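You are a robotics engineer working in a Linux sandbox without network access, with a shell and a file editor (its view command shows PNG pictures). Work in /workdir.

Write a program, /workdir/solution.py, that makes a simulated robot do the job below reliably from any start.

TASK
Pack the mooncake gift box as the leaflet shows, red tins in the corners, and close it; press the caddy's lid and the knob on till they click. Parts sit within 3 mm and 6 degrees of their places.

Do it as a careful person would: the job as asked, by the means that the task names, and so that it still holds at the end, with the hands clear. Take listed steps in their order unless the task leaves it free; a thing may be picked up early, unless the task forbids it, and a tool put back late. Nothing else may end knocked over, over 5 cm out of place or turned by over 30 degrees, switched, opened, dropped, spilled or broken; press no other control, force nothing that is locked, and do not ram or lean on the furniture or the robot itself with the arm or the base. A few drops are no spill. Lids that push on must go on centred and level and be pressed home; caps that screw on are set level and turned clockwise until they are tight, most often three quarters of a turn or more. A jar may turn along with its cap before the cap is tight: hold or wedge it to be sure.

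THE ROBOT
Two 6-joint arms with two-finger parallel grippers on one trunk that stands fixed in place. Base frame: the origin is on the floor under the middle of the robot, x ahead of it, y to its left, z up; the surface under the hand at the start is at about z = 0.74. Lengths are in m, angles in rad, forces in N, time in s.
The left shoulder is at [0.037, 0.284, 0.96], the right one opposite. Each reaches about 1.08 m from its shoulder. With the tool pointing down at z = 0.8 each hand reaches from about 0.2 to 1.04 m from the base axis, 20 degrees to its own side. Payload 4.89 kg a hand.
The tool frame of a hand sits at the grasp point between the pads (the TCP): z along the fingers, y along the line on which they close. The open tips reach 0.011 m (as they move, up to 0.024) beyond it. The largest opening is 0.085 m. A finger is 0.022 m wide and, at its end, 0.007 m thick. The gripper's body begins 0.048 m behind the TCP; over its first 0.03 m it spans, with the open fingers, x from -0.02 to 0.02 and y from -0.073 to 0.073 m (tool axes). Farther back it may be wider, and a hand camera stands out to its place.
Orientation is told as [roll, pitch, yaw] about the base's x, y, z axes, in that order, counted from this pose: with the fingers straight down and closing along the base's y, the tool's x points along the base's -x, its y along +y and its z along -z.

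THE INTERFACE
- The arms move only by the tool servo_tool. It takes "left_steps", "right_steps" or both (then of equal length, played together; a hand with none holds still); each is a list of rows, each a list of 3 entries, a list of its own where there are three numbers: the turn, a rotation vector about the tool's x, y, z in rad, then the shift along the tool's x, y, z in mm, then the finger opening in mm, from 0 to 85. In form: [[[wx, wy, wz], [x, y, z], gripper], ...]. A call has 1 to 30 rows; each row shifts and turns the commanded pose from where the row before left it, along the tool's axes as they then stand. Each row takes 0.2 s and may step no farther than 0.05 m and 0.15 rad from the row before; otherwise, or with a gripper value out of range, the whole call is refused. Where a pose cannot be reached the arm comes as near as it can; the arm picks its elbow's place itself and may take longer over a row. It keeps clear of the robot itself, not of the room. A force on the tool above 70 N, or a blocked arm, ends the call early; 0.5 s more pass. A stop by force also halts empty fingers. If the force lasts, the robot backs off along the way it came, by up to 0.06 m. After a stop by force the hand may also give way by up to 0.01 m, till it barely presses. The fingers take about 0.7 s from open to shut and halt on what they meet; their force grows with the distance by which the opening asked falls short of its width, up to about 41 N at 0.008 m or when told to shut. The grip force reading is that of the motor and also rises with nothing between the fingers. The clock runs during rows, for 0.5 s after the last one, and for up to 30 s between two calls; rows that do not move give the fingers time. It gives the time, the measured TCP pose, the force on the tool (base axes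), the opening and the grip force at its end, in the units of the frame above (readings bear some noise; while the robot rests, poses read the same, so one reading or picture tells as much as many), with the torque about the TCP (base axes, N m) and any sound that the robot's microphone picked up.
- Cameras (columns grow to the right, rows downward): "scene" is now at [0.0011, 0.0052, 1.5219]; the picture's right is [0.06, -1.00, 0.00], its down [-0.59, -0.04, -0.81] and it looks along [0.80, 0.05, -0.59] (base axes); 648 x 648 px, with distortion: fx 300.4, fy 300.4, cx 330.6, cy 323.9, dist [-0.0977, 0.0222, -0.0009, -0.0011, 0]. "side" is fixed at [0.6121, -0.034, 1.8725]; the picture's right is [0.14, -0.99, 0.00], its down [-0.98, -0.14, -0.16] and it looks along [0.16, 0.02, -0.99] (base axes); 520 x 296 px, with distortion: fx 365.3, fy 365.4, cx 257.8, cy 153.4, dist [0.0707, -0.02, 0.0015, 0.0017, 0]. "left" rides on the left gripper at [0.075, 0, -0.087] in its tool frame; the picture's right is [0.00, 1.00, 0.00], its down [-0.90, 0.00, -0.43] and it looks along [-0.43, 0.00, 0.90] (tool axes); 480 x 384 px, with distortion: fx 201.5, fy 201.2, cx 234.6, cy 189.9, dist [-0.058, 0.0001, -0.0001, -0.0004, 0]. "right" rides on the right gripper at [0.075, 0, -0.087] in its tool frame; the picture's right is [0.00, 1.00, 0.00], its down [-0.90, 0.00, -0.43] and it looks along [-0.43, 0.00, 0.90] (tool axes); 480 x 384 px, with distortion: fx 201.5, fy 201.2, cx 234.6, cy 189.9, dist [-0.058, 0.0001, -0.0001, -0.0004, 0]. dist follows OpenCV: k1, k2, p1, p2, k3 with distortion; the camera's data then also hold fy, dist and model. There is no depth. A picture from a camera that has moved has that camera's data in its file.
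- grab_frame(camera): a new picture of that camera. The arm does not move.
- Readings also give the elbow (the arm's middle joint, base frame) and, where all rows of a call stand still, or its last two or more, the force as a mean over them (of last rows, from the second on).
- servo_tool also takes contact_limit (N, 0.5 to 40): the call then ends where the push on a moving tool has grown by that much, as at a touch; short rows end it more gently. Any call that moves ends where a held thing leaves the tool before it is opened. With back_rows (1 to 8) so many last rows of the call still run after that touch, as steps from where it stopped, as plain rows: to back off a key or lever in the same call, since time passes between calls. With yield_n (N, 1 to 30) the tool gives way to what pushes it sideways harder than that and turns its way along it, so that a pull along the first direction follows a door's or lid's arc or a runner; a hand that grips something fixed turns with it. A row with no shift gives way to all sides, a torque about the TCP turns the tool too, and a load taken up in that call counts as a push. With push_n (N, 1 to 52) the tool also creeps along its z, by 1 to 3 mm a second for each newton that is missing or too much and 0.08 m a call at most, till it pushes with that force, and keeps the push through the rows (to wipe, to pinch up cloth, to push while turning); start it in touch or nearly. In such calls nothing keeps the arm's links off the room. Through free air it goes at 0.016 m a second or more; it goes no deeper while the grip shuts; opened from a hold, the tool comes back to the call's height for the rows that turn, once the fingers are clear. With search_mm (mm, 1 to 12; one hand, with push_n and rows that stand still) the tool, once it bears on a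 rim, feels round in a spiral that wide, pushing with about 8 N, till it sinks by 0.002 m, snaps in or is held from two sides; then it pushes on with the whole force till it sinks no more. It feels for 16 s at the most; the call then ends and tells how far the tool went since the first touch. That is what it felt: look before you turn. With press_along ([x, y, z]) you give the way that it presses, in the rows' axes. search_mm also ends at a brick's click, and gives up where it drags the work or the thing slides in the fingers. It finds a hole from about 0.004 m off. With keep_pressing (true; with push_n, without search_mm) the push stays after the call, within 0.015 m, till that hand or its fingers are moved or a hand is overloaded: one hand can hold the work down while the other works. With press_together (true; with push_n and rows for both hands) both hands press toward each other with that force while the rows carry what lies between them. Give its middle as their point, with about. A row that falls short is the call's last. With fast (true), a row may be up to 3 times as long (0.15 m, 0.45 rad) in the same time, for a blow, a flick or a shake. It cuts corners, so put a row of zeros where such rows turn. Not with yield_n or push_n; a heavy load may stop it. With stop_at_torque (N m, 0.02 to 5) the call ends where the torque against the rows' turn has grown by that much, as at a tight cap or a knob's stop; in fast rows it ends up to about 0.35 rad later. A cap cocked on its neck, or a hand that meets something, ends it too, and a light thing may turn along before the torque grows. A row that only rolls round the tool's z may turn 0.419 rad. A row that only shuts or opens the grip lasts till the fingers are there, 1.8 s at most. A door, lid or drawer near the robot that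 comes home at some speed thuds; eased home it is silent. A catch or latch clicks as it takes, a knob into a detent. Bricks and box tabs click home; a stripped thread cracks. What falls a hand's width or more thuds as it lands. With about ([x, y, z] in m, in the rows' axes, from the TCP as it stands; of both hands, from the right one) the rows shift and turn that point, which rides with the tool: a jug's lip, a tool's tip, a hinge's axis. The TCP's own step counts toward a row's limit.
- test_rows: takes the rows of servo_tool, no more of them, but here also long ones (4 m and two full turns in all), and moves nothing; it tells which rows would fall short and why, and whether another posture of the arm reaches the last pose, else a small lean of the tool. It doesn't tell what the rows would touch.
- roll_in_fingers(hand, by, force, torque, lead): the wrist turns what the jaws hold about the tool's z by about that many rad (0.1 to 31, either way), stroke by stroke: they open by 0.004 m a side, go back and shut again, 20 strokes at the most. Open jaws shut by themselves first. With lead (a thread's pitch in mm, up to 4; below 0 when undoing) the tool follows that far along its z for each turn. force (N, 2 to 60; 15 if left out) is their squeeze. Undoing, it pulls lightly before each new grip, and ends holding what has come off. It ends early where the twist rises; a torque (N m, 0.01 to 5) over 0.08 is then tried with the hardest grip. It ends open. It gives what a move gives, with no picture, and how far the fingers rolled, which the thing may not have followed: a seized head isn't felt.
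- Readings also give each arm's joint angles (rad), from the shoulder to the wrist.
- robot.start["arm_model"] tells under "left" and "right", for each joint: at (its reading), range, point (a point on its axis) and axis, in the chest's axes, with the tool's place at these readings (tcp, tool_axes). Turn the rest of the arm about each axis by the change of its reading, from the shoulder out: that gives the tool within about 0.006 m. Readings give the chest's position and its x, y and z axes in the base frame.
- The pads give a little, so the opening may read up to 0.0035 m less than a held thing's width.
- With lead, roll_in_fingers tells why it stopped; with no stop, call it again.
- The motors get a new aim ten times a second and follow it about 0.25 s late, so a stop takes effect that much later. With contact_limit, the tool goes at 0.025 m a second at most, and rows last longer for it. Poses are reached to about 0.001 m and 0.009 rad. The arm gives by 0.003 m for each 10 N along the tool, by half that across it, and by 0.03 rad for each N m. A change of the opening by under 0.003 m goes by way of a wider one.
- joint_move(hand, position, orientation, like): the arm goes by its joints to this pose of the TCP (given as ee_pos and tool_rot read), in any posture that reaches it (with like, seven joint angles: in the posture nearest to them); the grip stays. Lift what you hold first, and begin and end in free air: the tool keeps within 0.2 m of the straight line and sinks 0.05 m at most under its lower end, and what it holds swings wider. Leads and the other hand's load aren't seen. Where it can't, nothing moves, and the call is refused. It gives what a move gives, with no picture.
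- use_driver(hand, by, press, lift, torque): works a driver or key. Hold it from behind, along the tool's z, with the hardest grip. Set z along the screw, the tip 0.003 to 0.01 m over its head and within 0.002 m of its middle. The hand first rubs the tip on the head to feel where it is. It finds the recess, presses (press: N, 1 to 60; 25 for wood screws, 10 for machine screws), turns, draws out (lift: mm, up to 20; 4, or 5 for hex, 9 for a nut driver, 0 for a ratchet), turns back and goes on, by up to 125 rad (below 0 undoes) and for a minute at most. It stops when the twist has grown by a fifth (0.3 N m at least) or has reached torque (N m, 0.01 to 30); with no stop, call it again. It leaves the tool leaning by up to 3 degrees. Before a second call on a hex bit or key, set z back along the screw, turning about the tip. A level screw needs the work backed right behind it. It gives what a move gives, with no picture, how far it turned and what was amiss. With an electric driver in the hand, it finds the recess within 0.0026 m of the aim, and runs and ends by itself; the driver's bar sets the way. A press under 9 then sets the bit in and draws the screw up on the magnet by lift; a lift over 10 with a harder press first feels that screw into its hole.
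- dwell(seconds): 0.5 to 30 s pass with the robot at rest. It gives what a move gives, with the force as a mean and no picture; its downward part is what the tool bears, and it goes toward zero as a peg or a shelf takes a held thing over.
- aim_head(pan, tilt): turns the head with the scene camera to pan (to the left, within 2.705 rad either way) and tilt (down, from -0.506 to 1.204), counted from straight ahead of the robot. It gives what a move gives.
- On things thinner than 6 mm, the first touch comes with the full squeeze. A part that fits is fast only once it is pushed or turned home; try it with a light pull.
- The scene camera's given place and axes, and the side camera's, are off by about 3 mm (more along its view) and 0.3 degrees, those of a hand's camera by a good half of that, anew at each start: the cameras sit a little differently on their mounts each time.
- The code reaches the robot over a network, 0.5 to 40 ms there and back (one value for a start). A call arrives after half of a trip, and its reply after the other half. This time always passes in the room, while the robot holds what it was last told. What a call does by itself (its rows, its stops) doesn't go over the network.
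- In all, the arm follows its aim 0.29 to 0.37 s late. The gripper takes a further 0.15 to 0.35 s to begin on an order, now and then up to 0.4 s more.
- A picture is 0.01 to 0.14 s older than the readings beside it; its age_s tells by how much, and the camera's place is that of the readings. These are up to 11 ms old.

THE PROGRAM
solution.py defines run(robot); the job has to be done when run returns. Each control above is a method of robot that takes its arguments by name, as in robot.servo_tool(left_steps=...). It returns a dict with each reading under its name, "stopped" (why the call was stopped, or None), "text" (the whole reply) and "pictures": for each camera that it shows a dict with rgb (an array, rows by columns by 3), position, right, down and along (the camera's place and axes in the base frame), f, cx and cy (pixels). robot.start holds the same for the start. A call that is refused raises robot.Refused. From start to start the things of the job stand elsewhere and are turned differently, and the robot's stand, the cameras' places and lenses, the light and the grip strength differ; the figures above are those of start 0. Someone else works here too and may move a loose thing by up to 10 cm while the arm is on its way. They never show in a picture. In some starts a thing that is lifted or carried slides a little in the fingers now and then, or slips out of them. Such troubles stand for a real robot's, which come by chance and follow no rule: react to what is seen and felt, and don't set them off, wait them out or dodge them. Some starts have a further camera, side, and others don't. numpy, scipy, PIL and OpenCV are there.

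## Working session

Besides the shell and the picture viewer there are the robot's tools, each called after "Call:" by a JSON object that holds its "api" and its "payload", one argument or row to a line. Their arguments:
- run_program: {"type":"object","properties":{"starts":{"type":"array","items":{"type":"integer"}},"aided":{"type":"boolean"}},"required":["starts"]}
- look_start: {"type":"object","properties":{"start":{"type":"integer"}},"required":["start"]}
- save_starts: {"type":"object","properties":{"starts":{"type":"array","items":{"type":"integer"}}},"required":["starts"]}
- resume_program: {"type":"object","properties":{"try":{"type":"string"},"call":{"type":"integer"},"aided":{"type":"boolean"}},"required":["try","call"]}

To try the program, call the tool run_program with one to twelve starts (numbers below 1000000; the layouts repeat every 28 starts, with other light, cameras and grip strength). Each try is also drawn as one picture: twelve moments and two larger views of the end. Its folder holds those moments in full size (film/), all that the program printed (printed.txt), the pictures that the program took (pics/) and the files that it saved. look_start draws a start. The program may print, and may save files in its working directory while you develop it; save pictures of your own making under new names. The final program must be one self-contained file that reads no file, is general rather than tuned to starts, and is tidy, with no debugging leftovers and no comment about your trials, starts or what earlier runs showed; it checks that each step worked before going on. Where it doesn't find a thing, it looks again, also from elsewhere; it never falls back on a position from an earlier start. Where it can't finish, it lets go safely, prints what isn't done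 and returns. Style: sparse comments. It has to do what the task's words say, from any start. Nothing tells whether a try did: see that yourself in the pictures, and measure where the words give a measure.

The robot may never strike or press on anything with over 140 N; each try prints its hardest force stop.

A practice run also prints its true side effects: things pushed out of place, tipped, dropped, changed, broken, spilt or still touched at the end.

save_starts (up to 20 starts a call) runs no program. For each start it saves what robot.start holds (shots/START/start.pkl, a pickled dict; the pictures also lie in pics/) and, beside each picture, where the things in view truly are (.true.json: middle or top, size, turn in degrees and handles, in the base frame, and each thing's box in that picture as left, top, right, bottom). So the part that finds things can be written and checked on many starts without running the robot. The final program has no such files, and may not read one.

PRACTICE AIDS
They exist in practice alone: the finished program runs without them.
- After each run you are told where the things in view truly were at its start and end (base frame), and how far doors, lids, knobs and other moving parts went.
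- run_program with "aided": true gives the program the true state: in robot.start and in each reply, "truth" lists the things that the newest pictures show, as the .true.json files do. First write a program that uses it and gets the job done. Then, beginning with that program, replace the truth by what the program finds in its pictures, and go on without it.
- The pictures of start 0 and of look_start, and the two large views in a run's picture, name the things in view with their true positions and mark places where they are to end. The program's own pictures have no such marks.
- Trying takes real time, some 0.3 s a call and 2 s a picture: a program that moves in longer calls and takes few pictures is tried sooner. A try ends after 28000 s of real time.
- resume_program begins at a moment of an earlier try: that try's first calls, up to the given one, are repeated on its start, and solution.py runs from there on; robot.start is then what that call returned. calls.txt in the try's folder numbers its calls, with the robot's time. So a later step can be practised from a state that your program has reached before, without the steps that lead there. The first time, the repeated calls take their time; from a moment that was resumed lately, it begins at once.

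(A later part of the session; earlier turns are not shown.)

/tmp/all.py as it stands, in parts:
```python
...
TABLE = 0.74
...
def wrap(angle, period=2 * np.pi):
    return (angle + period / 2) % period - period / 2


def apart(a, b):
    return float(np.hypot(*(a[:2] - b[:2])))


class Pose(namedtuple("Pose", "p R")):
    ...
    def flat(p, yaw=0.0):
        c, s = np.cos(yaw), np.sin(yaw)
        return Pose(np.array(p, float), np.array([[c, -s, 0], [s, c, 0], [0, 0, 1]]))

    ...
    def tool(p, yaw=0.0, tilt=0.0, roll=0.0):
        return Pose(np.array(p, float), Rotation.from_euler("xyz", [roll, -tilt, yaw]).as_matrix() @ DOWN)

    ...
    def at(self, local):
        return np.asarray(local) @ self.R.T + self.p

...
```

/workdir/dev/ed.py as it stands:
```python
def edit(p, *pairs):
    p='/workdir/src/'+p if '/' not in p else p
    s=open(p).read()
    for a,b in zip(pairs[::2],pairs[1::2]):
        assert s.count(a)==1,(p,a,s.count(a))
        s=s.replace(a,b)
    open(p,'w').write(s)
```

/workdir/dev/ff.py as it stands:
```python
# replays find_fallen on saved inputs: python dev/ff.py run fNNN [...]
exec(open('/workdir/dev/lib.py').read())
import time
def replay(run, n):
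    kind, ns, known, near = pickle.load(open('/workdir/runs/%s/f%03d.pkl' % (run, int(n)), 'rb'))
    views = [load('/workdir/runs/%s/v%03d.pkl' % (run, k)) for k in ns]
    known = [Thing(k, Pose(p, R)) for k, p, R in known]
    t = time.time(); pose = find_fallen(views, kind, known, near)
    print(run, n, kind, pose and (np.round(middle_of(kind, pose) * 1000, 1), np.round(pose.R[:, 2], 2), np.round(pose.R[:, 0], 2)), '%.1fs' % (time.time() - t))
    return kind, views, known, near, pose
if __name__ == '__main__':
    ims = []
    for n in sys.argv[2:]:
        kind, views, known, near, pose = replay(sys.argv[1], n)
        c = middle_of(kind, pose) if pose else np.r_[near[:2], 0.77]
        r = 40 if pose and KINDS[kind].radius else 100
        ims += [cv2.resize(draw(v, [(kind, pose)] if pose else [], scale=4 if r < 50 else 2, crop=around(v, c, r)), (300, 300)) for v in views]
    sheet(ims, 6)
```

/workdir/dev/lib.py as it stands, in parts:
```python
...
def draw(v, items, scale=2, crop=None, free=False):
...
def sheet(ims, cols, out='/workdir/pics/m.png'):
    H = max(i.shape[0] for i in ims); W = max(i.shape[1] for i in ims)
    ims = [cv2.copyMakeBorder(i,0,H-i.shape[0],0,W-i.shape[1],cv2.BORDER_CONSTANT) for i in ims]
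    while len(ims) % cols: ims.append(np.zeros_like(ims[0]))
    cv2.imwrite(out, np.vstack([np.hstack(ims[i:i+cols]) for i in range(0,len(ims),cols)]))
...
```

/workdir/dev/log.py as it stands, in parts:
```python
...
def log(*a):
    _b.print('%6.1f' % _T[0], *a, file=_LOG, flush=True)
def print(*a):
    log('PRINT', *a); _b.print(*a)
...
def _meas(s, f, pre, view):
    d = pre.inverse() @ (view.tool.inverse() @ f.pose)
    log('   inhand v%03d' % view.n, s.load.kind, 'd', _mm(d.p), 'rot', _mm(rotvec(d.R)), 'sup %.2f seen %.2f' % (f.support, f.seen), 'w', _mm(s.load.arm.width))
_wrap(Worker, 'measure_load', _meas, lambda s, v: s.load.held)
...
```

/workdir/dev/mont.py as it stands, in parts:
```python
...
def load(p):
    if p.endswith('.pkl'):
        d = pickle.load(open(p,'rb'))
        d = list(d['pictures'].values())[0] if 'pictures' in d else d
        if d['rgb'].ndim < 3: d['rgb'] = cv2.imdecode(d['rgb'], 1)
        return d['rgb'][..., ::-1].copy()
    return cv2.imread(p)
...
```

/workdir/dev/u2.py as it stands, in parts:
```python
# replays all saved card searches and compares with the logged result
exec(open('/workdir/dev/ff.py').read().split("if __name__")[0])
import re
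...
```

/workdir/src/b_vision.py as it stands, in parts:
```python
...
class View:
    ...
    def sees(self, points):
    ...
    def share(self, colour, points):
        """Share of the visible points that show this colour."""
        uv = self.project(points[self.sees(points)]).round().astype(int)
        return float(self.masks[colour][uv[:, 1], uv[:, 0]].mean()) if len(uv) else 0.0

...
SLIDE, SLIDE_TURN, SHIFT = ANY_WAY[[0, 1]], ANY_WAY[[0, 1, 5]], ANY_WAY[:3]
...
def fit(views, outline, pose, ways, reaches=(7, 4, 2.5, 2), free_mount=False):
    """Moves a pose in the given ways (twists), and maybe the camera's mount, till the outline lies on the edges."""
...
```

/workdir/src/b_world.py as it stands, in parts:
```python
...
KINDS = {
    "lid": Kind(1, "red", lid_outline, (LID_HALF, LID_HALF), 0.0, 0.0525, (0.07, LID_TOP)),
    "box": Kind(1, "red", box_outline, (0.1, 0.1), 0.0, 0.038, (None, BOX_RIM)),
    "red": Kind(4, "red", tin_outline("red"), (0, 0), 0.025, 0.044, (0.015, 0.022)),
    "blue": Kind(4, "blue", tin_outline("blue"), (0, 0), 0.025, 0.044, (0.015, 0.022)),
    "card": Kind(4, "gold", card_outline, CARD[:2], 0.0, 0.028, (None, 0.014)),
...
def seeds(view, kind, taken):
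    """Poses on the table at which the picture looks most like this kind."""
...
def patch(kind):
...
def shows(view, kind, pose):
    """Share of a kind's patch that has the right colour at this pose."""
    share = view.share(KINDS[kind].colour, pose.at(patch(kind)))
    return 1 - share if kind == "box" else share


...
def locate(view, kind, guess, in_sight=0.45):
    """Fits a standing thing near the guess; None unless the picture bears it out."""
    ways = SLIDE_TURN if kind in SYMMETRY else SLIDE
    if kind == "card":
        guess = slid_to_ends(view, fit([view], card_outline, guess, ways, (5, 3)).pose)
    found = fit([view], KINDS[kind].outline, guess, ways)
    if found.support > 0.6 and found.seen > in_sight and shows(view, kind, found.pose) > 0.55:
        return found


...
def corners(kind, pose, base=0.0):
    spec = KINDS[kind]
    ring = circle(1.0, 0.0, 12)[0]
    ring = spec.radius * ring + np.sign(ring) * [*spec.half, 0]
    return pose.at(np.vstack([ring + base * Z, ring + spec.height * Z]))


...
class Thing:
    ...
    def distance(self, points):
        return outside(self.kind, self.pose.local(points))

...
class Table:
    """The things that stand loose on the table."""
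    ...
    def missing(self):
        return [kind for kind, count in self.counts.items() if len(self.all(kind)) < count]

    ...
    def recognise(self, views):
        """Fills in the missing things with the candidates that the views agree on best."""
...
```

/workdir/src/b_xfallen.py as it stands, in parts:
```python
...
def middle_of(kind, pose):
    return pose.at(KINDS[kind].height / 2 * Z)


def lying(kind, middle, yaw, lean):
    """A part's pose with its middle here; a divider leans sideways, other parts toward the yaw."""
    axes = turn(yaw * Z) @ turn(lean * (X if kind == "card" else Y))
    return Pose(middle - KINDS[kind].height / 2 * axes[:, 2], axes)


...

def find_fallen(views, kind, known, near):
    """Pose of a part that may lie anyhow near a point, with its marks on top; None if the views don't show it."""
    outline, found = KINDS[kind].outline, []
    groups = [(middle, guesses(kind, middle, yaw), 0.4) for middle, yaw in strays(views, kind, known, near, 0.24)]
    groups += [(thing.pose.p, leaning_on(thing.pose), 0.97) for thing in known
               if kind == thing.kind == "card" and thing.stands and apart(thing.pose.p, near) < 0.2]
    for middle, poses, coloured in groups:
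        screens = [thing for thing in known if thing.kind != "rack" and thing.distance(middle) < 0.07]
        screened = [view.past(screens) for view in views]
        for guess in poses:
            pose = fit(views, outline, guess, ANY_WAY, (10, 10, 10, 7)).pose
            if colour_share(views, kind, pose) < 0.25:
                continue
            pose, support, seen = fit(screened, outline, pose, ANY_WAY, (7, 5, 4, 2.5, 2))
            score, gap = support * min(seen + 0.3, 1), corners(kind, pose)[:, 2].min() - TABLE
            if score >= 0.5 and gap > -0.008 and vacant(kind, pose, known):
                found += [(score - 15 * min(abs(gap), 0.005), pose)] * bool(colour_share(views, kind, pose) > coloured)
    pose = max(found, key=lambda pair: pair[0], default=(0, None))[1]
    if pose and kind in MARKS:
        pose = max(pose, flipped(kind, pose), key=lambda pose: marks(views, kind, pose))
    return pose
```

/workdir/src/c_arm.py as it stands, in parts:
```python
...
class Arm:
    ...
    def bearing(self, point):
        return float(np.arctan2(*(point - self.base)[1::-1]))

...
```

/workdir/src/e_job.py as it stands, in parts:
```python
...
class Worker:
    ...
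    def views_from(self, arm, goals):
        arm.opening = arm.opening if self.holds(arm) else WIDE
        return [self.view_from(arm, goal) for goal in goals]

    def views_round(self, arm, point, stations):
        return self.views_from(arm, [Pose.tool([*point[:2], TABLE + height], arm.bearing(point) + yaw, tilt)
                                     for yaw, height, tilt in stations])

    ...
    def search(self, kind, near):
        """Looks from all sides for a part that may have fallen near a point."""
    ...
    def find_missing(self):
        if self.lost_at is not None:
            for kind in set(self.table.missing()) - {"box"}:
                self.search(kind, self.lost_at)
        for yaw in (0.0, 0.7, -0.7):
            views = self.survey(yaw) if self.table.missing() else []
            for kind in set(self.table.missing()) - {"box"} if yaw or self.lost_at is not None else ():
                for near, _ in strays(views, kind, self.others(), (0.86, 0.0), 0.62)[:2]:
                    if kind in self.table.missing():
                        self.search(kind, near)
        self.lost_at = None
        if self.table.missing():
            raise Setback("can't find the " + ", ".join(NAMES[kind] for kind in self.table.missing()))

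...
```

Call:
{"api": "run_program", "payload": {
  "starts": [284,425,514,511,485,365,396,312,429,538,452,482]
}}

```text
start 284: the program ran to its end; ended at 757 s after 434 calls; force stops 0; side effects: none; picture: runs/046_start284/film.png
truly, at the start (base frame, m): 
truly, at the end (base frame, m): mooncake box base middle [0.899, -0.062, 0.758], turned -17.0 degrees; slotted card divider middle [0.907, -0.035, 0.761], turned 163.0 degrees; slotted card divider middle [0.89, -0.09, 0.761], turned 163.0 degrees; slotted card divider middle [0.926, -0.071, 0.761], turned -107.0 degrees; slotted card divider middle [0.871, -0.054, 0.761], turned -107.0 degrees; lotus mooncake tin middle [0.936, -0.132, 0.769], turned -93.0 degrees; lotus mooncake tin middle [0.827, -0.101, 0.769], turned -179.0 degrees; lotus mooncake tin middle [0.86, 0.009, 0.769], turned 43.0 degrees; lotus mooncake tin middle [0.969, -0.024, 0.769], turned 110.0 degrees; bean mooncake tin middle [0.914, -0.008, 0.769], turned -159.0 degrees; bean mooncake tin middle [0.845, -0.046, 0.769], turned 115.0 degrees; bean mooncake tin middle [0.953, -0.079, 0.769], turned -106.0 degrees; bean mooncake tin middle [0.881, -0.117, 0.769], turned 104.0 degrees; tea caddy middle [0.898, -0.062, 0.767], turned 169.0 degrees; mooncake box lid middle [0.897, -0.063, 0.775], turned -107.0 degrees; tea caddy lid middle [0.898, -0.062, 0.785], turned 125.0 degrees
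The box is packed and closed.

start 425: the program ran to its end; ended at 761 s after 409 calls; force stops 0; side effects: none; picture: runs/046_start425/film.png
truly, at the start (base frame, m): 
truly, at the end (base frame, m): mooncake box base middle [0.867, 0.15, 0.758], turned 6.0 degrees; slotted card divider middle [0.87, 0.121, 0.761], turned 6.0 degrees; slotted card divider middle [0.864, 0.179, 0.761], turned 6.0 degrees; slotted card divider middle [0.895, 0.153, 0.761], turned -84.0 degrees; slotted card divider middle [0.838, 0.146, 0.761], turned -84.0 degrees; lotus mooncake tin middle [0.929, 0.099, 0.769], turned 72.0 degrees; lotus mooncake tin middle [0.917, 0.212, 0.769], turned 126.0 degrees; lotus mooncake tin middle [0.803, 0.2, 0.769], turned 175.0 degrees; lotus mooncake tin middle [0.816, 0.087, 0.769], turned 132.0 degrees; bean mooncake tin middle [0.923, 0.156, 0.769], turned 6.0 degrees; bean mooncake tin middle [0.871, 0.093, 0.769], turned 124.0 degrees; bean mooncake tin middle [0.861, 0.206, 0.769], turned 26.0 degrees; bean mooncake tin middle [0.81, 0.144, 0.769], turned -17.0 degrees; tea caddy middle [0.867, 0.151, 0.767], turned 8.0 degrees; mooncake box lid middle [0.866, 0.149, 0.775], turned 6.0 degrees; tea caddy lid middle [0.867, 0.151, 0.785], turned -119.0 degrees
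The box is packed and closed.

start 514: the program ran to its end; ended at 869 s after 470 calls; force stops 0; side effects: none; picture: runs/046_start514/film.png
truly, at the start (base frame, m): 
truly, at the end (base frame, m): mooncake box base middle [0.827, 0.017, 0.758], turned -89.0 degrees; slotted card divider middle [0.826, 0.046, 0.761], turned 1.0 degrees; slotted card divider middle [0.827, -0.012, 0.761], turned -179.0 degrees; slotted card divider middle [0.856, 0.018, 0.761], turned -89.0 degrees; slotted card divider middle [0.798, 0.017, 0.761], turned -89.0 degrees; lotus mooncake tin middle [0.77, -0.041, 0.769], turned 24.0 degrees; lotus mooncake tin middle [0.768, 0.072, 0.769], turned -146.0 degrees; lotus mooncake tin middle [0.883, 0.074, 0.769], turned -36.0 degrees; lotus mooncake tin middle [0.884, -0.039, 0.769], turned 4.0 degrees; bean mooncake tin middle [0.826, 0.074, 0.769], turned 112.0 degrees; bean mooncake tin middle [0.828, -0.04, 0.769], turned 150.0 degrees; bean mooncake tin middle [0.884, 0.018, 0.769], turned 52.0 degrees; bean mooncake tin middle [0.77, 0.014, 0.769], turned 98.0 degrees; tea caddy middle [0.827, 0.017, 0.767], turned -133.0 degrees; mooncake box lid middle [0.826, 0.016, 0.775], turned 1.0 degrees; tea caddy lid middle [0.827, 0.017, 0.785], turned -48.0 degrees
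Setback: the red tin slipped out of the fingers.
Setback: the blue tin slipped out of the fingers.
Setback: the fingers missed the blue tin.
Setback: the blue tin has moved.
The box is packed and closed.

start 511: the program ran to its end; ended at 778 s after 435 calls; force stops 0; side effects: none; picture: runs/046_start511/film.png
truly, at the start (base frame, m): 
truly, at the end (base frame, m): mooncake box base middle [0.829, -0.052, 0.758], turned -90.0 degrees; slotted card divider middle [0.83, -0.023, 0.761], turned -180.0 degrees; slotted card divider middle [0.829, -0.081, 0.761], turned -180.0 degrees; slotted card divider middle [0.858, -0.051, 0.761], turned -90.0 degrees; slotted card divider middle [0.801, -0.052, 0.761], turned -90.0 degrees; lotus mooncake tin middle [0.772, -0.109, 0.769], turned 129.0 degrees; lotus mooncake tin middle [0.887, 0.006, 0.769], turned 75.0 degrees; lotus mooncake tin middle [0.772, 0.004, 0.769], turned -74.0 degrees; lotus mooncake tin middle [0.886, -0.109, 0.769], turned -12.0 degrees; bean mooncake tin middle [0.829, -0.108, 0.769], turned 78.0 degrees; bean mooncake tin middle [0.772, -0.052, 0.769], turned -75.0 degrees; bean mooncake tin middle [0.829, 0.005, 0.769], turned 3.0 degrees; bean mooncake tin middle [0.886, -0.052, 0.769], turned 164.0 degrees; tea caddy middle [0.829, -0.053, 0.767], turned 40.0 degrees; mooncake box lid middle [0.83, -0.051, 0.775], turned -90.0 degrees; tea caddy lid middle [0.829, -0.053, 0.785], turned -76.0 degrees
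Setback: the red tin slipped out of the fingers.
The box is packed and closed.

start 485: the program ran to its end; ended at 1298 s after 620 calls; force stops 0; side effects: none; picture: runs/046_start485/film.png
truly, at the start (base frame, m): 
truly, at the end (base frame, m): mooncake box base middle [0.76, 0.042, 0.758], turned 97.0 degrees; slotted card divider middle [0.756, 0.071, 0.761], turned 7.0 degrees; slotted card divider middle [0.764, 0.014, 0.761], turned -173.0 degrees; slotted card divider middle [0.789, 0.046, 0.761], turned -83.0 degrees; slotted card divider middle [0.732, 0.039, 0.761], turned -83.0 degrees; lotus mooncake tin middle [0.696, 0.092, 0.769], turned 47.0 degrees; lotus mooncake tin middle [0.824, -0.007, 0.769], turned 175.0 degrees; lotus mooncake tin middle [0.809, 0.105, 0.769], turned -10.0 degrees; lotus mooncake tin middle [0.71, -0.021, 0.769], turned 88.0 degrees; bean mooncake tin middle [0.817, 0.05, 0.769], turned 131.0 degrees; bean mooncake tin middle [0.703, 0.035, 0.769], turned 95.0 degrees; bean mooncake tin middle [0.753, 0.098, 0.769], turned -43.0 degrees; bean mooncake tin middle [0.767, -0.015, 0.769], turned -81.0 degrees; tea caddy middle [0.76, 0.043, 0.767], turned -123.0 degrees; mooncake box lid middle [0.761, 0.044, 0.775], turned -83.0 degrees; tea caddy lid middle [0.76, 0.043, 0.785], turned 59.0 degrees
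Setback: the fingers missed the red tin.
Setback: the fingers missed the red tin.
Setback: can't get hold of the red tin.
Setback: the fingers missed the red tin.
Setback: the red tin has moved.
Setback: the red tin slipped out of the fingers.
Setback: the closed caddy slipped out of the fingers.
The box is packed and closed.

start 365: the program ran to its end; ended at 705 s after 385 calls; force stops 0; side effects: none; picture: runs/046_start365/film.png
truly, at the start (base frame, m): 
truly, at the end (base frame, m): mooncake box base middle [0.828, 0.049, 0.758], turned -90.0 degrees; slotted card divider middle [0.828, 0.078, 0.761], turned 0.0 degrees; slotted card divider middle [0.828, 0.02, 0.761], turned 180.0 degrees; slotted card divider middle [0.857, 0.048, 0.761], turned -90.0 degrees; slotted card divider middle [0.799, 0.049, 0.761], turned -90.0 degrees; lotus mooncake tin middle [0.885, 0.104, 0.769], turned -79.0 degrees; lotus mooncake tin middle [0.771, -0.008, 0.769], turned -58.0 degrees; lotus mooncake tin middle [0.771, 0.105, 0.769], turned -165.0 degrees; lotus mooncake tin middle [0.884, -0.008, 0.769], turned -34.0 degrees; bean mooncake tin middle [0.884, 0.048, 0.769], turned -177.0 degrees; bean mooncake tin middle [0.828, 0.105, 0.769], turned 111.0 degrees; bean mooncake tin middle [0.771, 0.049, 0.769], turned -74.0 degrees; bean mooncake tin middle [0.828, -0.008, 0.769], turned -63.0 degrees; tea caddy middle [0.828, 0.049, 0.767], turned 65.0 degrees; mooncake box lid middle [0.828, 0.049, 0.775], turned -90.0 degrees; tea caddy lid middle [0.828, 0.049, 0.785], turned 36.0 degrees
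The box is packed and closed.

start 396: the program ran to its end; ended at 840 s after 458 calls; force stops 0; side effects: none; picture: runs/046_start396/film.png
truly, at the start (base frame, m): 
truly, at the end (base frame, m): mooncake box base middle [0.899, -0.064, 0.758], turned -16.0 degrees; slotted card divider middle [0.908, -0.036, 0.761], turned 164.0 degrees; slotted card divider middle [0.891, -0.092, 0.761], turned 164.0 degrees; slotted card divider middle [0.927, -0.072, 0.761], turned -106.0 degrees; slotted card divider middle [0.872, -0.056, 0.761], turned -106.0 degrees; lotus mooncake tin middle [0.938, -0.135, 0.769], turned -92.0 degrees; lotus mooncake tin middle [0.828, -0.103, 0.769], turned -178.0 degrees; lotus mooncake tin middle [0.86, 0.006, 0.769], turned 45.0 degrees; lotus mooncake tin middle [0.97, -0.025, 0.769], turned 109.0 degrees; bean mooncake tin middle [0.916, -0.009, 0.769], turned -158.0 degrees; bean mooncake tin middle [0.844, -0.049, 0.769], turned 116.0 degrees; bean mooncake tin middle [0.954, -0.08, 0.769], turned -105.0 degrees; bean mooncake tin middle [0.883, -0.119, 0.769], turned 105.0 degrees; tea caddy middle [0.899, -0.065, 0.767], turned 169.0 degrees; mooncake box lid middle [0.898, -0.064, 0.775], turned -106.0 degrees; tea caddy lid middle [0.899, -0.065, 0.785], turned 125.0 degrees
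Setback: the divider slipped out of the fingers.
The box is packed and closed.

start 312: the program ran to its end; ended at 792 s after 451 calls; force stops 0; side effects: none; picture: runs/046_start312/film.png
truly, at the start (base frame, m): 
truly, at the end (base frame, m): mooncake box base middle [0.897, -0.058, 0.758], turned -17.0 degrees; slotted card divider middle [0.906, -0.031, 0.761], turned 163.0 degrees; slotted card divider middle [0.889, -0.086, 0.761], turned 163.0 degrees; slotted card divider middle [0.925, -0.067, 0.761], turned -107.0 degrees; slotted card divider middle [0.87, -0.05, 0.761], turned -107.0 degrees; lotus mooncake tin middle [0.935, -0.13, 0.769], turned -94.0 degrees; lotus mooncake tin middle [0.825, -0.097, 0.769], turned -178.0 degrees; lotus mooncake tin middle [0.859, 0.013, 0.769], turned 43.0 degrees; lotus mooncake tin middle [0.968, -0.021, 0.769], turned 109.0 degrees; bean mooncake tin middle [0.914, -0.004, 0.769], turned -159.0 degrees; bean mooncake tin middle [0.842, -0.042, 0.769], turned 115.0 degrees; bean mooncake tin middle [0.952, -0.076, 0.769], turned -106.0 degrees; bean mooncake tin middle [0.88, -0.113, 0.769], turned 104.0 degrees; tea caddy middle [0.896, -0.059, 0.767], turned 169.0 degrees; mooncake box lid middle [0.898, -0.059, 0.775], turned -107.0 degrees; tea caddy lid middle [0.896, -0.059, 0.785], turned 125.0 degrees
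The box is packed and closed.

start 429: the program ran to its end; ended at 757 s after 424 calls; force stops 0; side effects: none; picture: runs/046_start429/film.png
truly, at the start (base frame, m): 
truly, at the end (base frame, m): mooncake box base middle [0.761, 0.043, 0.758], turned 97.0 degrees; slotted card divider middle [0.758, 0.072, 0.761], turned 7.0 degrees; slotted card divider middle [0.765, 0.015, 0.761], turned -173.0 degrees; slotted card divider middle [0.79, 0.047, 0.761], turned -83.0 degrees; slotted card divider middle [0.732, 0.04, 0.761], turned -83.0 degrees; lotus mooncake tin middle [0.697, 0.092, 0.769], turned 40.0 degrees; lotus mooncake tin middle [0.825, -0.006, 0.769], turned 179.0 degrees; lotus mooncake tin middle [0.812, 0.107, 0.769], turned -24.0 degrees; lotus mooncake tin middle [0.711, -0.02, 0.769], turned 88.0 degrees; bean mooncake tin middle [0.818, 0.05, 0.769], turned 130.0 degrees; bean mooncake tin middle [0.705, 0.036, 0.769], turned 96.0 degrees; bean mooncake tin middle [0.755, 0.099, 0.769], turned -50.0 degrees; bean mooncake tin middle [0.768, -0.014, 0.769], turned -80.0 degrees; tea caddy middle [0.761, 0.043, 0.767], turned -121.0 degrees; mooncake box lid middle [0.762, 0.042, 0.775], turned -83.0 degrees; tea caddy lid middle [0.761, 0.043, 0.785], turned 59.0 degrees
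Setback: the fingers missed the red tin.
Setback: the red tin has moved.
The box is packed and closed.

start 538: the program ran to its end; ended at 742 s after 431 calls; force stops 0; side effects: none; picture: runs/046_start538/film.png
truly, at the start (base frame, m): 
truly, at the end (base frame, m): mooncake box base middle [0.852, 0.109, 0.758], turned -87.0 degrees; slotted card divider middle [0.85, 0.138, 0.761], turned 3.0 degrees; slotted card divider middle [0.854, 0.08, 0.761], turned 3.0 degrees; slotted card divider middle [0.881, 0.11, 0.761], turned -87.0 degrees; slotted card divider middle [0.823, 0.107, 0.761], turned -87.0 degrees; lotus mooncake tin middle [0.798, 0.048, 0.769], turned 114.0 degrees; lotus mooncake tin middle [0.791, 0.162, 0.769], turned -48.0 degrees; lotus mooncake tin middle [0.905, 0.17, 0.769], turned 59.0 degrees; lotus mooncake tin middle [0.911, 0.055, 0.769], turned -87.0 degrees; bean mooncake tin middle [0.795, 0.106, 0.769], turned 55.0 degrees; bean mooncake tin middle [0.855, 0.053, 0.769], turned -70.0 degrees; bean mooncake tin middle [0.909, 0.113, 0.769], turned 71.0 degrees; bean mooncake tin middle [0.848, 0.166, 0.769], turned -156.0 degrees; tea caddy middle [0.852, 0.109, 0.767], turned -46.0 degrees; mooncake box lid middle [0.852, 0.11, 0.775], turned 93.0 degrees; tea caddy lid middle [0.852, 0.109, 0.785], turned 36.0 degrees
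The box is packed and closed.

start 452: the program ran to its end; ended at 823 s after 461 calls; force stops 0; side effects: none; picture: runs/046_start452/film.png
truly, at the start (base frame, m): 
truly, at the end (base frame, m): mooncake box base middle [0.894, -0.052, 0.758], turned -17.0 degrees; slotted card divider middle [0.902, -0.024, 0.761], turned 163.0 degrees; slotted card divider middle [0.885, -0.08, 0.761], turned 163.0 degrees; slotted card divider middle [0.922, -0.061, 0.761], turned -107.0 degrees; slotted card divider middle [0.866, -0.043, 0.761], turned -107.0 degrees; lotus mooncake tin middle [0.93, -0.124, 0.769], turned -94.0 degrees; lotus mooncake tin middle [0.823, -0.089, 0.769], turned -179.0 degrees; lotus mooncake tin middle [0.855, 0.019, 0.769], turned 43.0 degrees; lotus mooncake tin middle [0.963, -0.015, 0.769], turned 109.0 degrees; bean mooncake tin middle [0.91, 0.002, 0.769], turned -160.0 degrees; bean mooncake tin middle [0.839, -0.035, 0.769], turned 115.0 degrees; bean mooncake tin middle [0.948, -0.069, 0.769], turned -106.0 degrees; bean mooncake tin middle [0.876, -0.107, 0.769], turned 103.0 degrees; tea caddy middle [0.893, -0.052, 0.767], turned 169.0 degrees; mooncake box lid middle [0.893, -0.053, 0.775], turned -107.0 degrees; tea caddy lid middle [0.893, -0.052, 0.785], turned 125.0 degrees
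Setback: the divider slipped out of the fingers.
The box is packed and closed.

start 482: the program ran to its end; ended at 720 s after 396 calls; force stops 0; side effects: none; picture: runs/046_start482/film.png
truly, at the start (base frame, m): 
truly, at the end (base frame, m): mooncake box base middle [0.849, 0.109, 0.758], turned -87.0 degrees; slotted card divider middle [0.848, 0.138, 0.761], turned 3.0 degrees; slotted card divider middle [0.851, 0.08, 0.761], turned 3.0 degrees; slotted card divider middle [0.878, 0.11, 0.761], turned -87.0 degrees; slotted card divider middle [0.82, 0.107, 0.761], turned -87.0 degrees; lotus mooncake tin middle [0.795, 0.049, 0.769], turned 114.0 degrees; lotus mooncake tin middle [0.789, 0.163, 0.769], turned -48.0 degrees; lotus mooncake tin middle [0.903, 0.169, 0.769], turned 58.0 degrees; lotus mooncake tin middle [0.909, 0.054, 0.769], turned -87.0 degrees; bean mooncake tin middle [0.852, 0.052, 0.769], turned 25.0 degrees; bean mooncake tin middle [0.792, 0.106, 0.769], turned -41.0 degrees; bean mooncake tin middle [0.907, 0.112, 0.769], turned 77.0 degrees; bean mooncake tin middle [0.846, 0.166, 0.769], turned -156.0 degrees; mooncake box lid middle [0.849, 0.109, 0.775], turned 93.0 degrees; tea caddy lid middle [0.849, 0.11, 0.785], turned 37.0 degrees; brass lid knob middle [0.849, 0.109, 0.809], turned 27.0 degrees
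The box is packed and closed.
```

```bash
cd /workdir; python dev/sum.py 046_start485 046_start284 | cut -c1-170; grep -n "" runs/046_start485/log.txt | sed -n '/STEP pack/,$p' | grep -B7 -m4 "missed\|can't" | cut -c1-160
```

```text
== 046_start284
 #3 insert_divider ['divider 1'] | card right tilt 0.1 
    137.8 inhand v024 card d [-2.1, 0.0, 0.0] rot [0.0, -0.0, 0.6] sup 1.00 seen 0.39 w 2.5
    151.7 rock False [0.7, 0.4, 26.6] yaw -6.7 F [-0.4 -0.8  5.7] T -0.44
    154.4 DO level_divider
 #5 insert_divider ['divider 3']
    237.4 DO shift_box
 #19 close_box [] | lid left tilt 0.3 
    756.7 PRINT The box is packed and closed.
   final [1.2, 1.3, 1.1, 0.8, 0.6, 1.3, 0.8, 1.1, 0.9]
== 046_start485
 #0 
    110.0 FALLEN v022 red near [1017.0, 220.0, 813.0] ('at', [1038.2, -9.1, 771.3], 'axis', [0.67, 0.63, -0.39])
    148.8 FALLEN v028 red near [1038.2, -9.1, 771.3] ('at', [1036.9, 60.6, 851.9], 'axis', [-0.74, 0.05, -0.68])
    148.8 DO relocate
    190.2 PRINT Setback: the fingers missed the red tin.
    211.6 FALLEN v035 red near [1053.1, 59.6, 866.7] ('at', [1077.0, 57.9, 846.5], 'axis', [-0.57, -0.81, -0.14])
    211.6 DO relocate
    253.6 PRINT Setback: the fingers missed the red tin.
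    277.4 FALLEN v042 red near [1089.5, 75.6, 849.7] ('at', [1045.4, 185.0, 791.4], 'axis', [-0.93, 0.15, -0.32])
    312.6 FALLEN v048 red near [1045.4, 185.0, 791.4] ('at', [1071.1, -18.9, 766.0], 'axis', [-0.7, -0.58, 0.41])
    312.6 DO relocate
    312.6 PRINT Setback: can't get hold of the red tin.
    360.4 FALLEN v054 red near [1086.5, -6.0, 757.1] None
    428.6 FALLEN v068 red near [1059.0, 199.0, 763.0] None
    467.4 FALLEN v074 red near [666.0, -392.0, 753.0] ('at', [669.5, -392.3, 760.5], 'axis', [0.01, 0.03, 1.0])
 #5 insert_divider ['divider 3'] | card right tilt 0.0 
    667.9 DID tamp -0.9
 #8 pack ['red tin 2'] | red right tilt 0.0 
    765.1 PRINT Setback: the fingers missed the red tin.
 #9 pack ['red tin 2'] | red right tilt 0.0 
    770.7 see v111 red [669.7, -392.0] d [0.0, 0.0] dyaw 0.0 LOST
    770.7 GONE v111 red [669.7, -392.0]
    770.7 PRINT Setback: the red tin has moved.
    791.6 FALLEN v117 red near [669.7, -392.0, 740.0] ('at', [684.2, -462.6, 761.9], 'axis', [-0.0, 0.0, 1.0])
    824.9 FALLEN v123 red near [684.2, -462.6, 761.9] ('at', [684.2, -462.4, 761.7], 'axis', [-0.0, -0.0, 1.0])
 #11 pack ['red tin 3'] | red right tilt 0.0 
    879.0 !! right stopped in row 4 (right hand): the held thing left the tool; the commanded pose is now the measured one [] at [916.2, -135.7, 854.4] w 0.0417
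    879.0 PRINT Setback: the red tin slipped out of the fingers.
    899.6 FALLEN v134 red near [916.1, -135.9, 812.8] ('at', [910.8, -122.6, 761.7], 'axis', [-0.0, -0.01, 1.0])
 #15 pack ['blue tin 2'] | blue right tilt 0.5 
    1038.5 inhand v148 blue d [-0.4, -0.3, 0.1] rot [0.1, 39.9, 0.2] sup 0.89 seen 0.77 w 49.3
    1042.0 inhand v149 blue d [0.2, 0.0, -1.5] rot [-0.0, -27.5, -0.2] sup 0.83 seen 0.80 w 49.3
 #19 pack ['closed caddy'] | tea left tilt 0.0 
    1172.3 !! left stopped in row 4 (left hand): the held thing left the tool; the commanded pose is now the measured one [] at [696.6, 222.3, 869.0] w 0.0417
    1172.3 PRINT Setback: the closed caddy slipped out of the fingers.
    1193.0 FALLEN v168 tea near [696.6, 222.4, 814.5] ('at', [695.3, 205.5, 761.9], 'axis', [-0.0, -0.0, 1.0])
 #23 close_box [] | lid left tilt 0.0 
    1297.6 PRINT The box is packed and closed.
   final [0.8, 0.1, 0.5, 0.5, 0.3, 1.0, 0.9, 1.1, 0.4]
104: 745.6    check v108 red [-0.3, -1.0]
105: 745.6 STEP pack ['red tin 2']
106: 745.6  pick red right tilt 0.0 cost 0.01 grip [0.0, 0.0, 41.0] 49.6
107: 751.0    see v109 red [669.7, -392.0] d [0.0, -0.2] dyaw 0.0 
108: 756.1    feel 4 asked -74.1 went [1.2, -0.1, -73.3] False F [-0.1, 0.0, -0.3] T [-0.01, -0.01, 0.0]
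109: 762.2    grip 41.6 -> 41.2 0.1
110: 763.7    grip 63.6 -> 63.3 0.0
111: 765.1 PRINT Setback: the fingers missed the red tin.
```

```bash
cd /workdir; head -8 runs/046_start485/log.txt | cut -c1-420; cat > dev/u1.py <<'E'
exec(open('/workdir/dev/ff.py').read().split("if __name__")[0])
run='046_start485'
ims=[]
P=Pose.flat([0.6697,-0.392,TABLE])
for n in (5,6,7,8,13,14):
    v=load('/workdir/runs/%s/v%03d.pkl'%(run,n))
    f=fit([v],KINDS['red'].outline,P,SLIDE)
    sd=[round(apart(s.p,P.p),3) for s in seeds(v,'red',0*v.free)]
    print(n,v.cam,bool(v.sees(P.p)),'sup %.2f seen %.2f'%f[1:],'shows %.2f'%shows(v,'red',f.pose),sd)
    ims.append(cv2.resize(draw(v,[('red',P)],1),(300,240)))
kind, views, known, near, pose = replay(run, 28)
ims+=[cv2.resize(draw(v,[('red',pose)],1),(300,240)) for v in views]
sheet(ims,6)
E
python dev/u1.py
```

```text
  27.1 survey to v008 [('lid', 0.87, 0.34), ('box', 0.76, 0.05), ('red', 0.91, -0.14), ('red', 0.93, -0.03), ('red', 0.94, -0.29), ('blue', 0.86, -0.21), ('blue', 0.93, -0.47), ('blue', 0.86, -0.32), ('blue', 1.05, -0.22), ('card', 0.73, -0.22), ('card', 0.77, -0.23), ('card', 0.7, -0.22), ('card', 0.66, -0.22), ('caddy', 0.7, 0.22), ('cap', 0.7, 0.36), ('knob', 0.63, 0.22)]
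  81.0 survey to v016 [('lid', 0.87, 0.34), ('box', 0.76, 0.05), ('red', 0.91, -0.14), ('red', 0.93, -0.03), ('red', 0.94, -0.29), ('blue', 0.86, -0.21), ('blue', 0.93, -0.47), ('blue', 0.86, -0.32), ('blue', 1.05, -0.22), ('card', 0.73, -0.22), ('card', 0.77, -0.23), ('card', 0.7, -0.22), ('card', 0.66, -0.22), ('caddy', 0.7, 0.22), ('cap', 0.7, 0.36), ('knob', 0.63, 0.22)]
 110.0   FALLEN v022 red near [1017.0, 220.0, 813.0] ('at', [1038.2, -9.1, 771.3], 'axis', [0.67, 0.63, -0.39])
 148.8   FALLEN v028 red near [1038.2, -9.1, 771.3] ('at', [1036.9, 60.6, 851.9], 'axis', [-0.74, 0.05, -0.68])
 148.8   DO relocate
 148.8  pick red left tilt -1.6 cost 0.37 grip [17.0, 0.0, 22.0] 49.6
 176.5    see v029 red [1053.1, 59.6] d [0.0, 0.0] dyaw 0.0 
 181.5    feel 4 asked -74.1 went [-0.2, -0.1, -72.0] False F [-0.1, -0.3, -0.7] T [-0.01, 0.0, 0.0]
5 right True sup 0.96 seen 0.90 shows 0.53 [0.48, 0.428, 0.377, 0.339, 0.339, 0.395, 0.28, 0.523, 0.005]
6 right True sup 0.72 seen 1.00 shows 0.50 [0.362, 0.434, 0.01, 0.724, 0.639, 0.683, 0.695, 0.696, 0.697]
7 right False sup 0.00 seen 0.00 shows 0.00 [0.354, 0.454, 0.295, 0.77, 0.725, 0.699, 0.784, 0.534, 0.718]
8 right False sup 0.00 seen 0.00 shows 0.00 [0.297, 0.343, 0.371, 0.524, 0.429, 0.409]
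13 right True sup 0.72 seen 1.00 shows 0.00 [0.342, 0.31, 0.28, 0.33, 0.003]
14 right False sup 0.00 seen 0.00 shows 0.00 [0.365, 0.304, 0.464, 0.538, 0.437, 0.394, 0.343, 0.361, 0.373]
046_start485 28 red (array([1036.9,   60.6,  851.9]), array([-0.74,  0.05, -0.68]), array([-0.68, -0.06,  0.73])) 10.9s
```

View /workdir/pics/m.png

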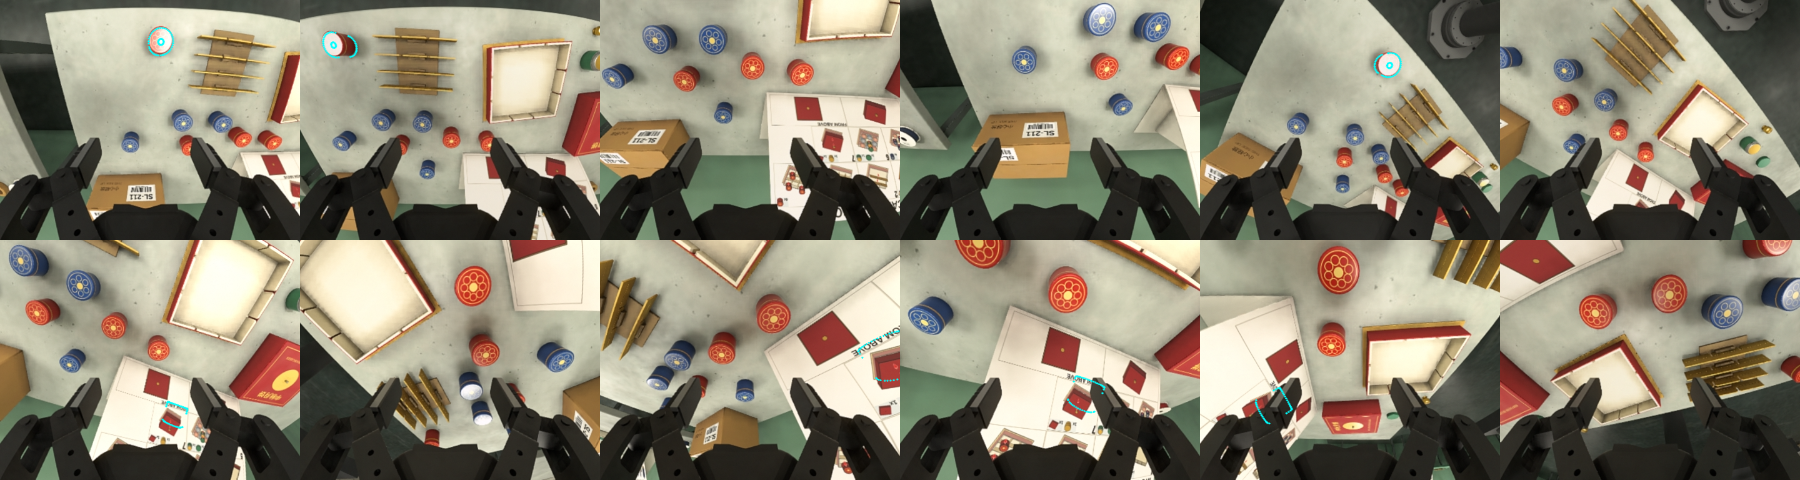

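```bash
cd /workdir; cat > /tmp/e.py <<'E'
exec(open('/workdir/dev/ed.py').read())
edit('b_world.py', '''    if found.support > 0.6 and found.seen > in_sight and shows(view, kind, found.pose) > 0.55:
        return found
''', '''    coloured = shows(view, kind, found.pose)
    if found.support > 0.8 and coloured > 0.2 and kind != "box":
        coloured += view.share("glare", found.pose.at(patch(kind)))
    if found.support > 0.6 and found.seen > in_sight and coloured > 0.55:
        return found
''')
edit('b_xfallen.py', '''def find_fallen(views''', '''def rests(kind, pose, known):
    """Whether a part at this pose lies evenly on the table, or is borne by a known thing."""
    points = corners(kind, pose)
    low, inside = points[:, 2].min(), np.linspace(points, middle_of(kind, pose), 6)
    if low < TABLE + 0.005 and abs(wrap(pose.lean, np.pi / 2)) < 0.2:
        return True
    return any(thing.distance(inside).min() < 0.012 and low < thing.top + 0.008 for thing in known)


def find_fallen(views''',
'''            score, gap = support * min(seen + 0.3, 1), corners(kind, pose)[:, 2].min() - TABLE
''', '''            score = support * min(seen + 0.3, 1) - 0.3 * (not rests(kind, pose, known))
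            gap = corners(kind, pose)[:, 2].min() - TABLE
''')
edit('e_job.py', '''        return self.views_from(arm, [Pose.tool([*point[:2], TABLE + height], arm.bearing(point) + yaw, tilt)
''', '''        x, y = min(point[0], 0.98), point[1]
        return self.views_from(arm, [Pose.tool([x, y, TABLE + height], arm.bearing(point) + yaw, tilt)
''', '''            for kind in set(self.table.missing()) - {"box"} if yaw or self.lost_at is not None else ():
''', '''            for kind in set(self.table.missing()) - {"box"} if yaw < 0 or self.lost_at is not None else ():
''')
E
python /tmp/e.py; cat > dev/u2.py <<'E'
# checks the logged search results against rests(), and replays the false ones
exec(open('/workdir/dev/ff.py').read().split("if __name__")[0])
import re,ast
for n in (22,28,35,42,48,74): replay('046_start485',n)
for n in (73,79,111): replay('036_start200',n)
t=Table(); t.recognise([load('/workdir/runs/046_start485/v%03d.pkl'%n) for n in range(1,9)]); print(t.missing())
tot=0
for f in sorted(glob.glob('/workdir/runs/0[234]*/log.txt')):
    run=f.split('/')[-2]
    if run<'028' or run in ('046_start485','036_start200'): continue
    for l in open(f):
        m=re.search(r'FALLEN v(\d+) (\w+) near \[.*?\] (\(.*)',l)
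        if m and os.path.exists('/workdir/runs/%s/f%s.pkl'%(run,m.group(1))):
            kind, ns, known, near = pickle.load(open('/workdir/runs/%s/f%s.pkl' % (run, m.group(1)), 'rb'))
            if kind=='card': continue
            _,mid,_,ax=ast.literal_eval(m.group(3)); known=[Thing(k, Pose(p, R)) for k, p, R in known]
            pose=lying(kind,np.array(mid)/1000,np.arctan2(ax[1],ax[0]),np.arccos(np.clip(ax[2]/np.linalg.norm(ax),-1,1))); tot+=1
            if not rests(kind,pose,known): print('not resting',run,m.group(1),kind,mid,ax); replay(run,m.group(1))
print(tot)
E
timeout 570 python dev/u2.py | cut -c1-150
```

```text
046_start485 22 red None 11.3s
046_start485 28 red None 10.9s
046_start485 35 red None 16.0s
046_start485 42 red None 14.6s
046_start485 48 red None 14.5s
046_start485 74 red (array([ 669.5, -392.3,  760.5]), array([0.01, 0.03, 1.  ]), array([ 1.  , -0.01, -0.01])) 10.9s
036_start200 73 card None 7.3s
036_start200 79 card None 9.1s
036_start200 111 card None 8.2s
[]
not resting 030_start31 077 knob [1184.2, 542.1, 751.8] [0.79, -0.44, -0.43]
030_start31 077 knob None 8.9s
not resting 031_start57 061 knob [1182.9, 497.1, 756.6] [-0.92, 0.01, -0.38]
031_start57 061 knob None 7.1s
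not resting 031_start57 081 knob [1191.8, 497.0, 746.8] [0.53, 0.04, 0.85]
031_start57 081 knob None 10.1s
not resting 031_start57 087 knob [1184.4, 504.5, 755.8] [0.9, -0.18, 0.39]
031_start57 087 knob None 8.5s
not resting 031_start57 107 knob [1204.5, 474.5, 748.6] [-0.62, -0.7, -0.37]
031_start57 107 knob None 9.4s
not resting 031_start57 113 knob [1186.3, 505.3, 754.1] [-0.94, 0.07, -0.34]
031_start57 113 knob None 6.6s
not resting 031_start57 119 knob [1182.4, 496.7, 756.4] [-0.91, 0.03, -0.42]
031_start57 119 knob None 5.0s
not resting 031_start57 139 knob [1204.4, 470.4, 749.4] [-0.4, -0.72, -0.57]
031_start57 139 knob None 9.2s
not resting 031_start57 145 knob [1186.3, 503.8, 753.8] [-0.93, 0.02, -0.36]
031_start57 145 knob None 3.5s
163
```

```bash
cd /workdir; cat src/*.py > solution.py; python -m py_compile solution.py; awk 'length>120' solution.py; wc -l solution.py; grep -n "open(\|pickle\|truth\|import " solution.py
```

```text
1779 solution.py
2:import contextlib
3:import copy
4:import functools
5:import itertools
6:from collections import namedtuple
8:import cv2
9:import numpy as np
10:from scipy.ndimage import gaussian_filter1d
11:from scipy.optimize import linear_sum_assignment
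12:from scipy.spatial.transform import Rotation
```

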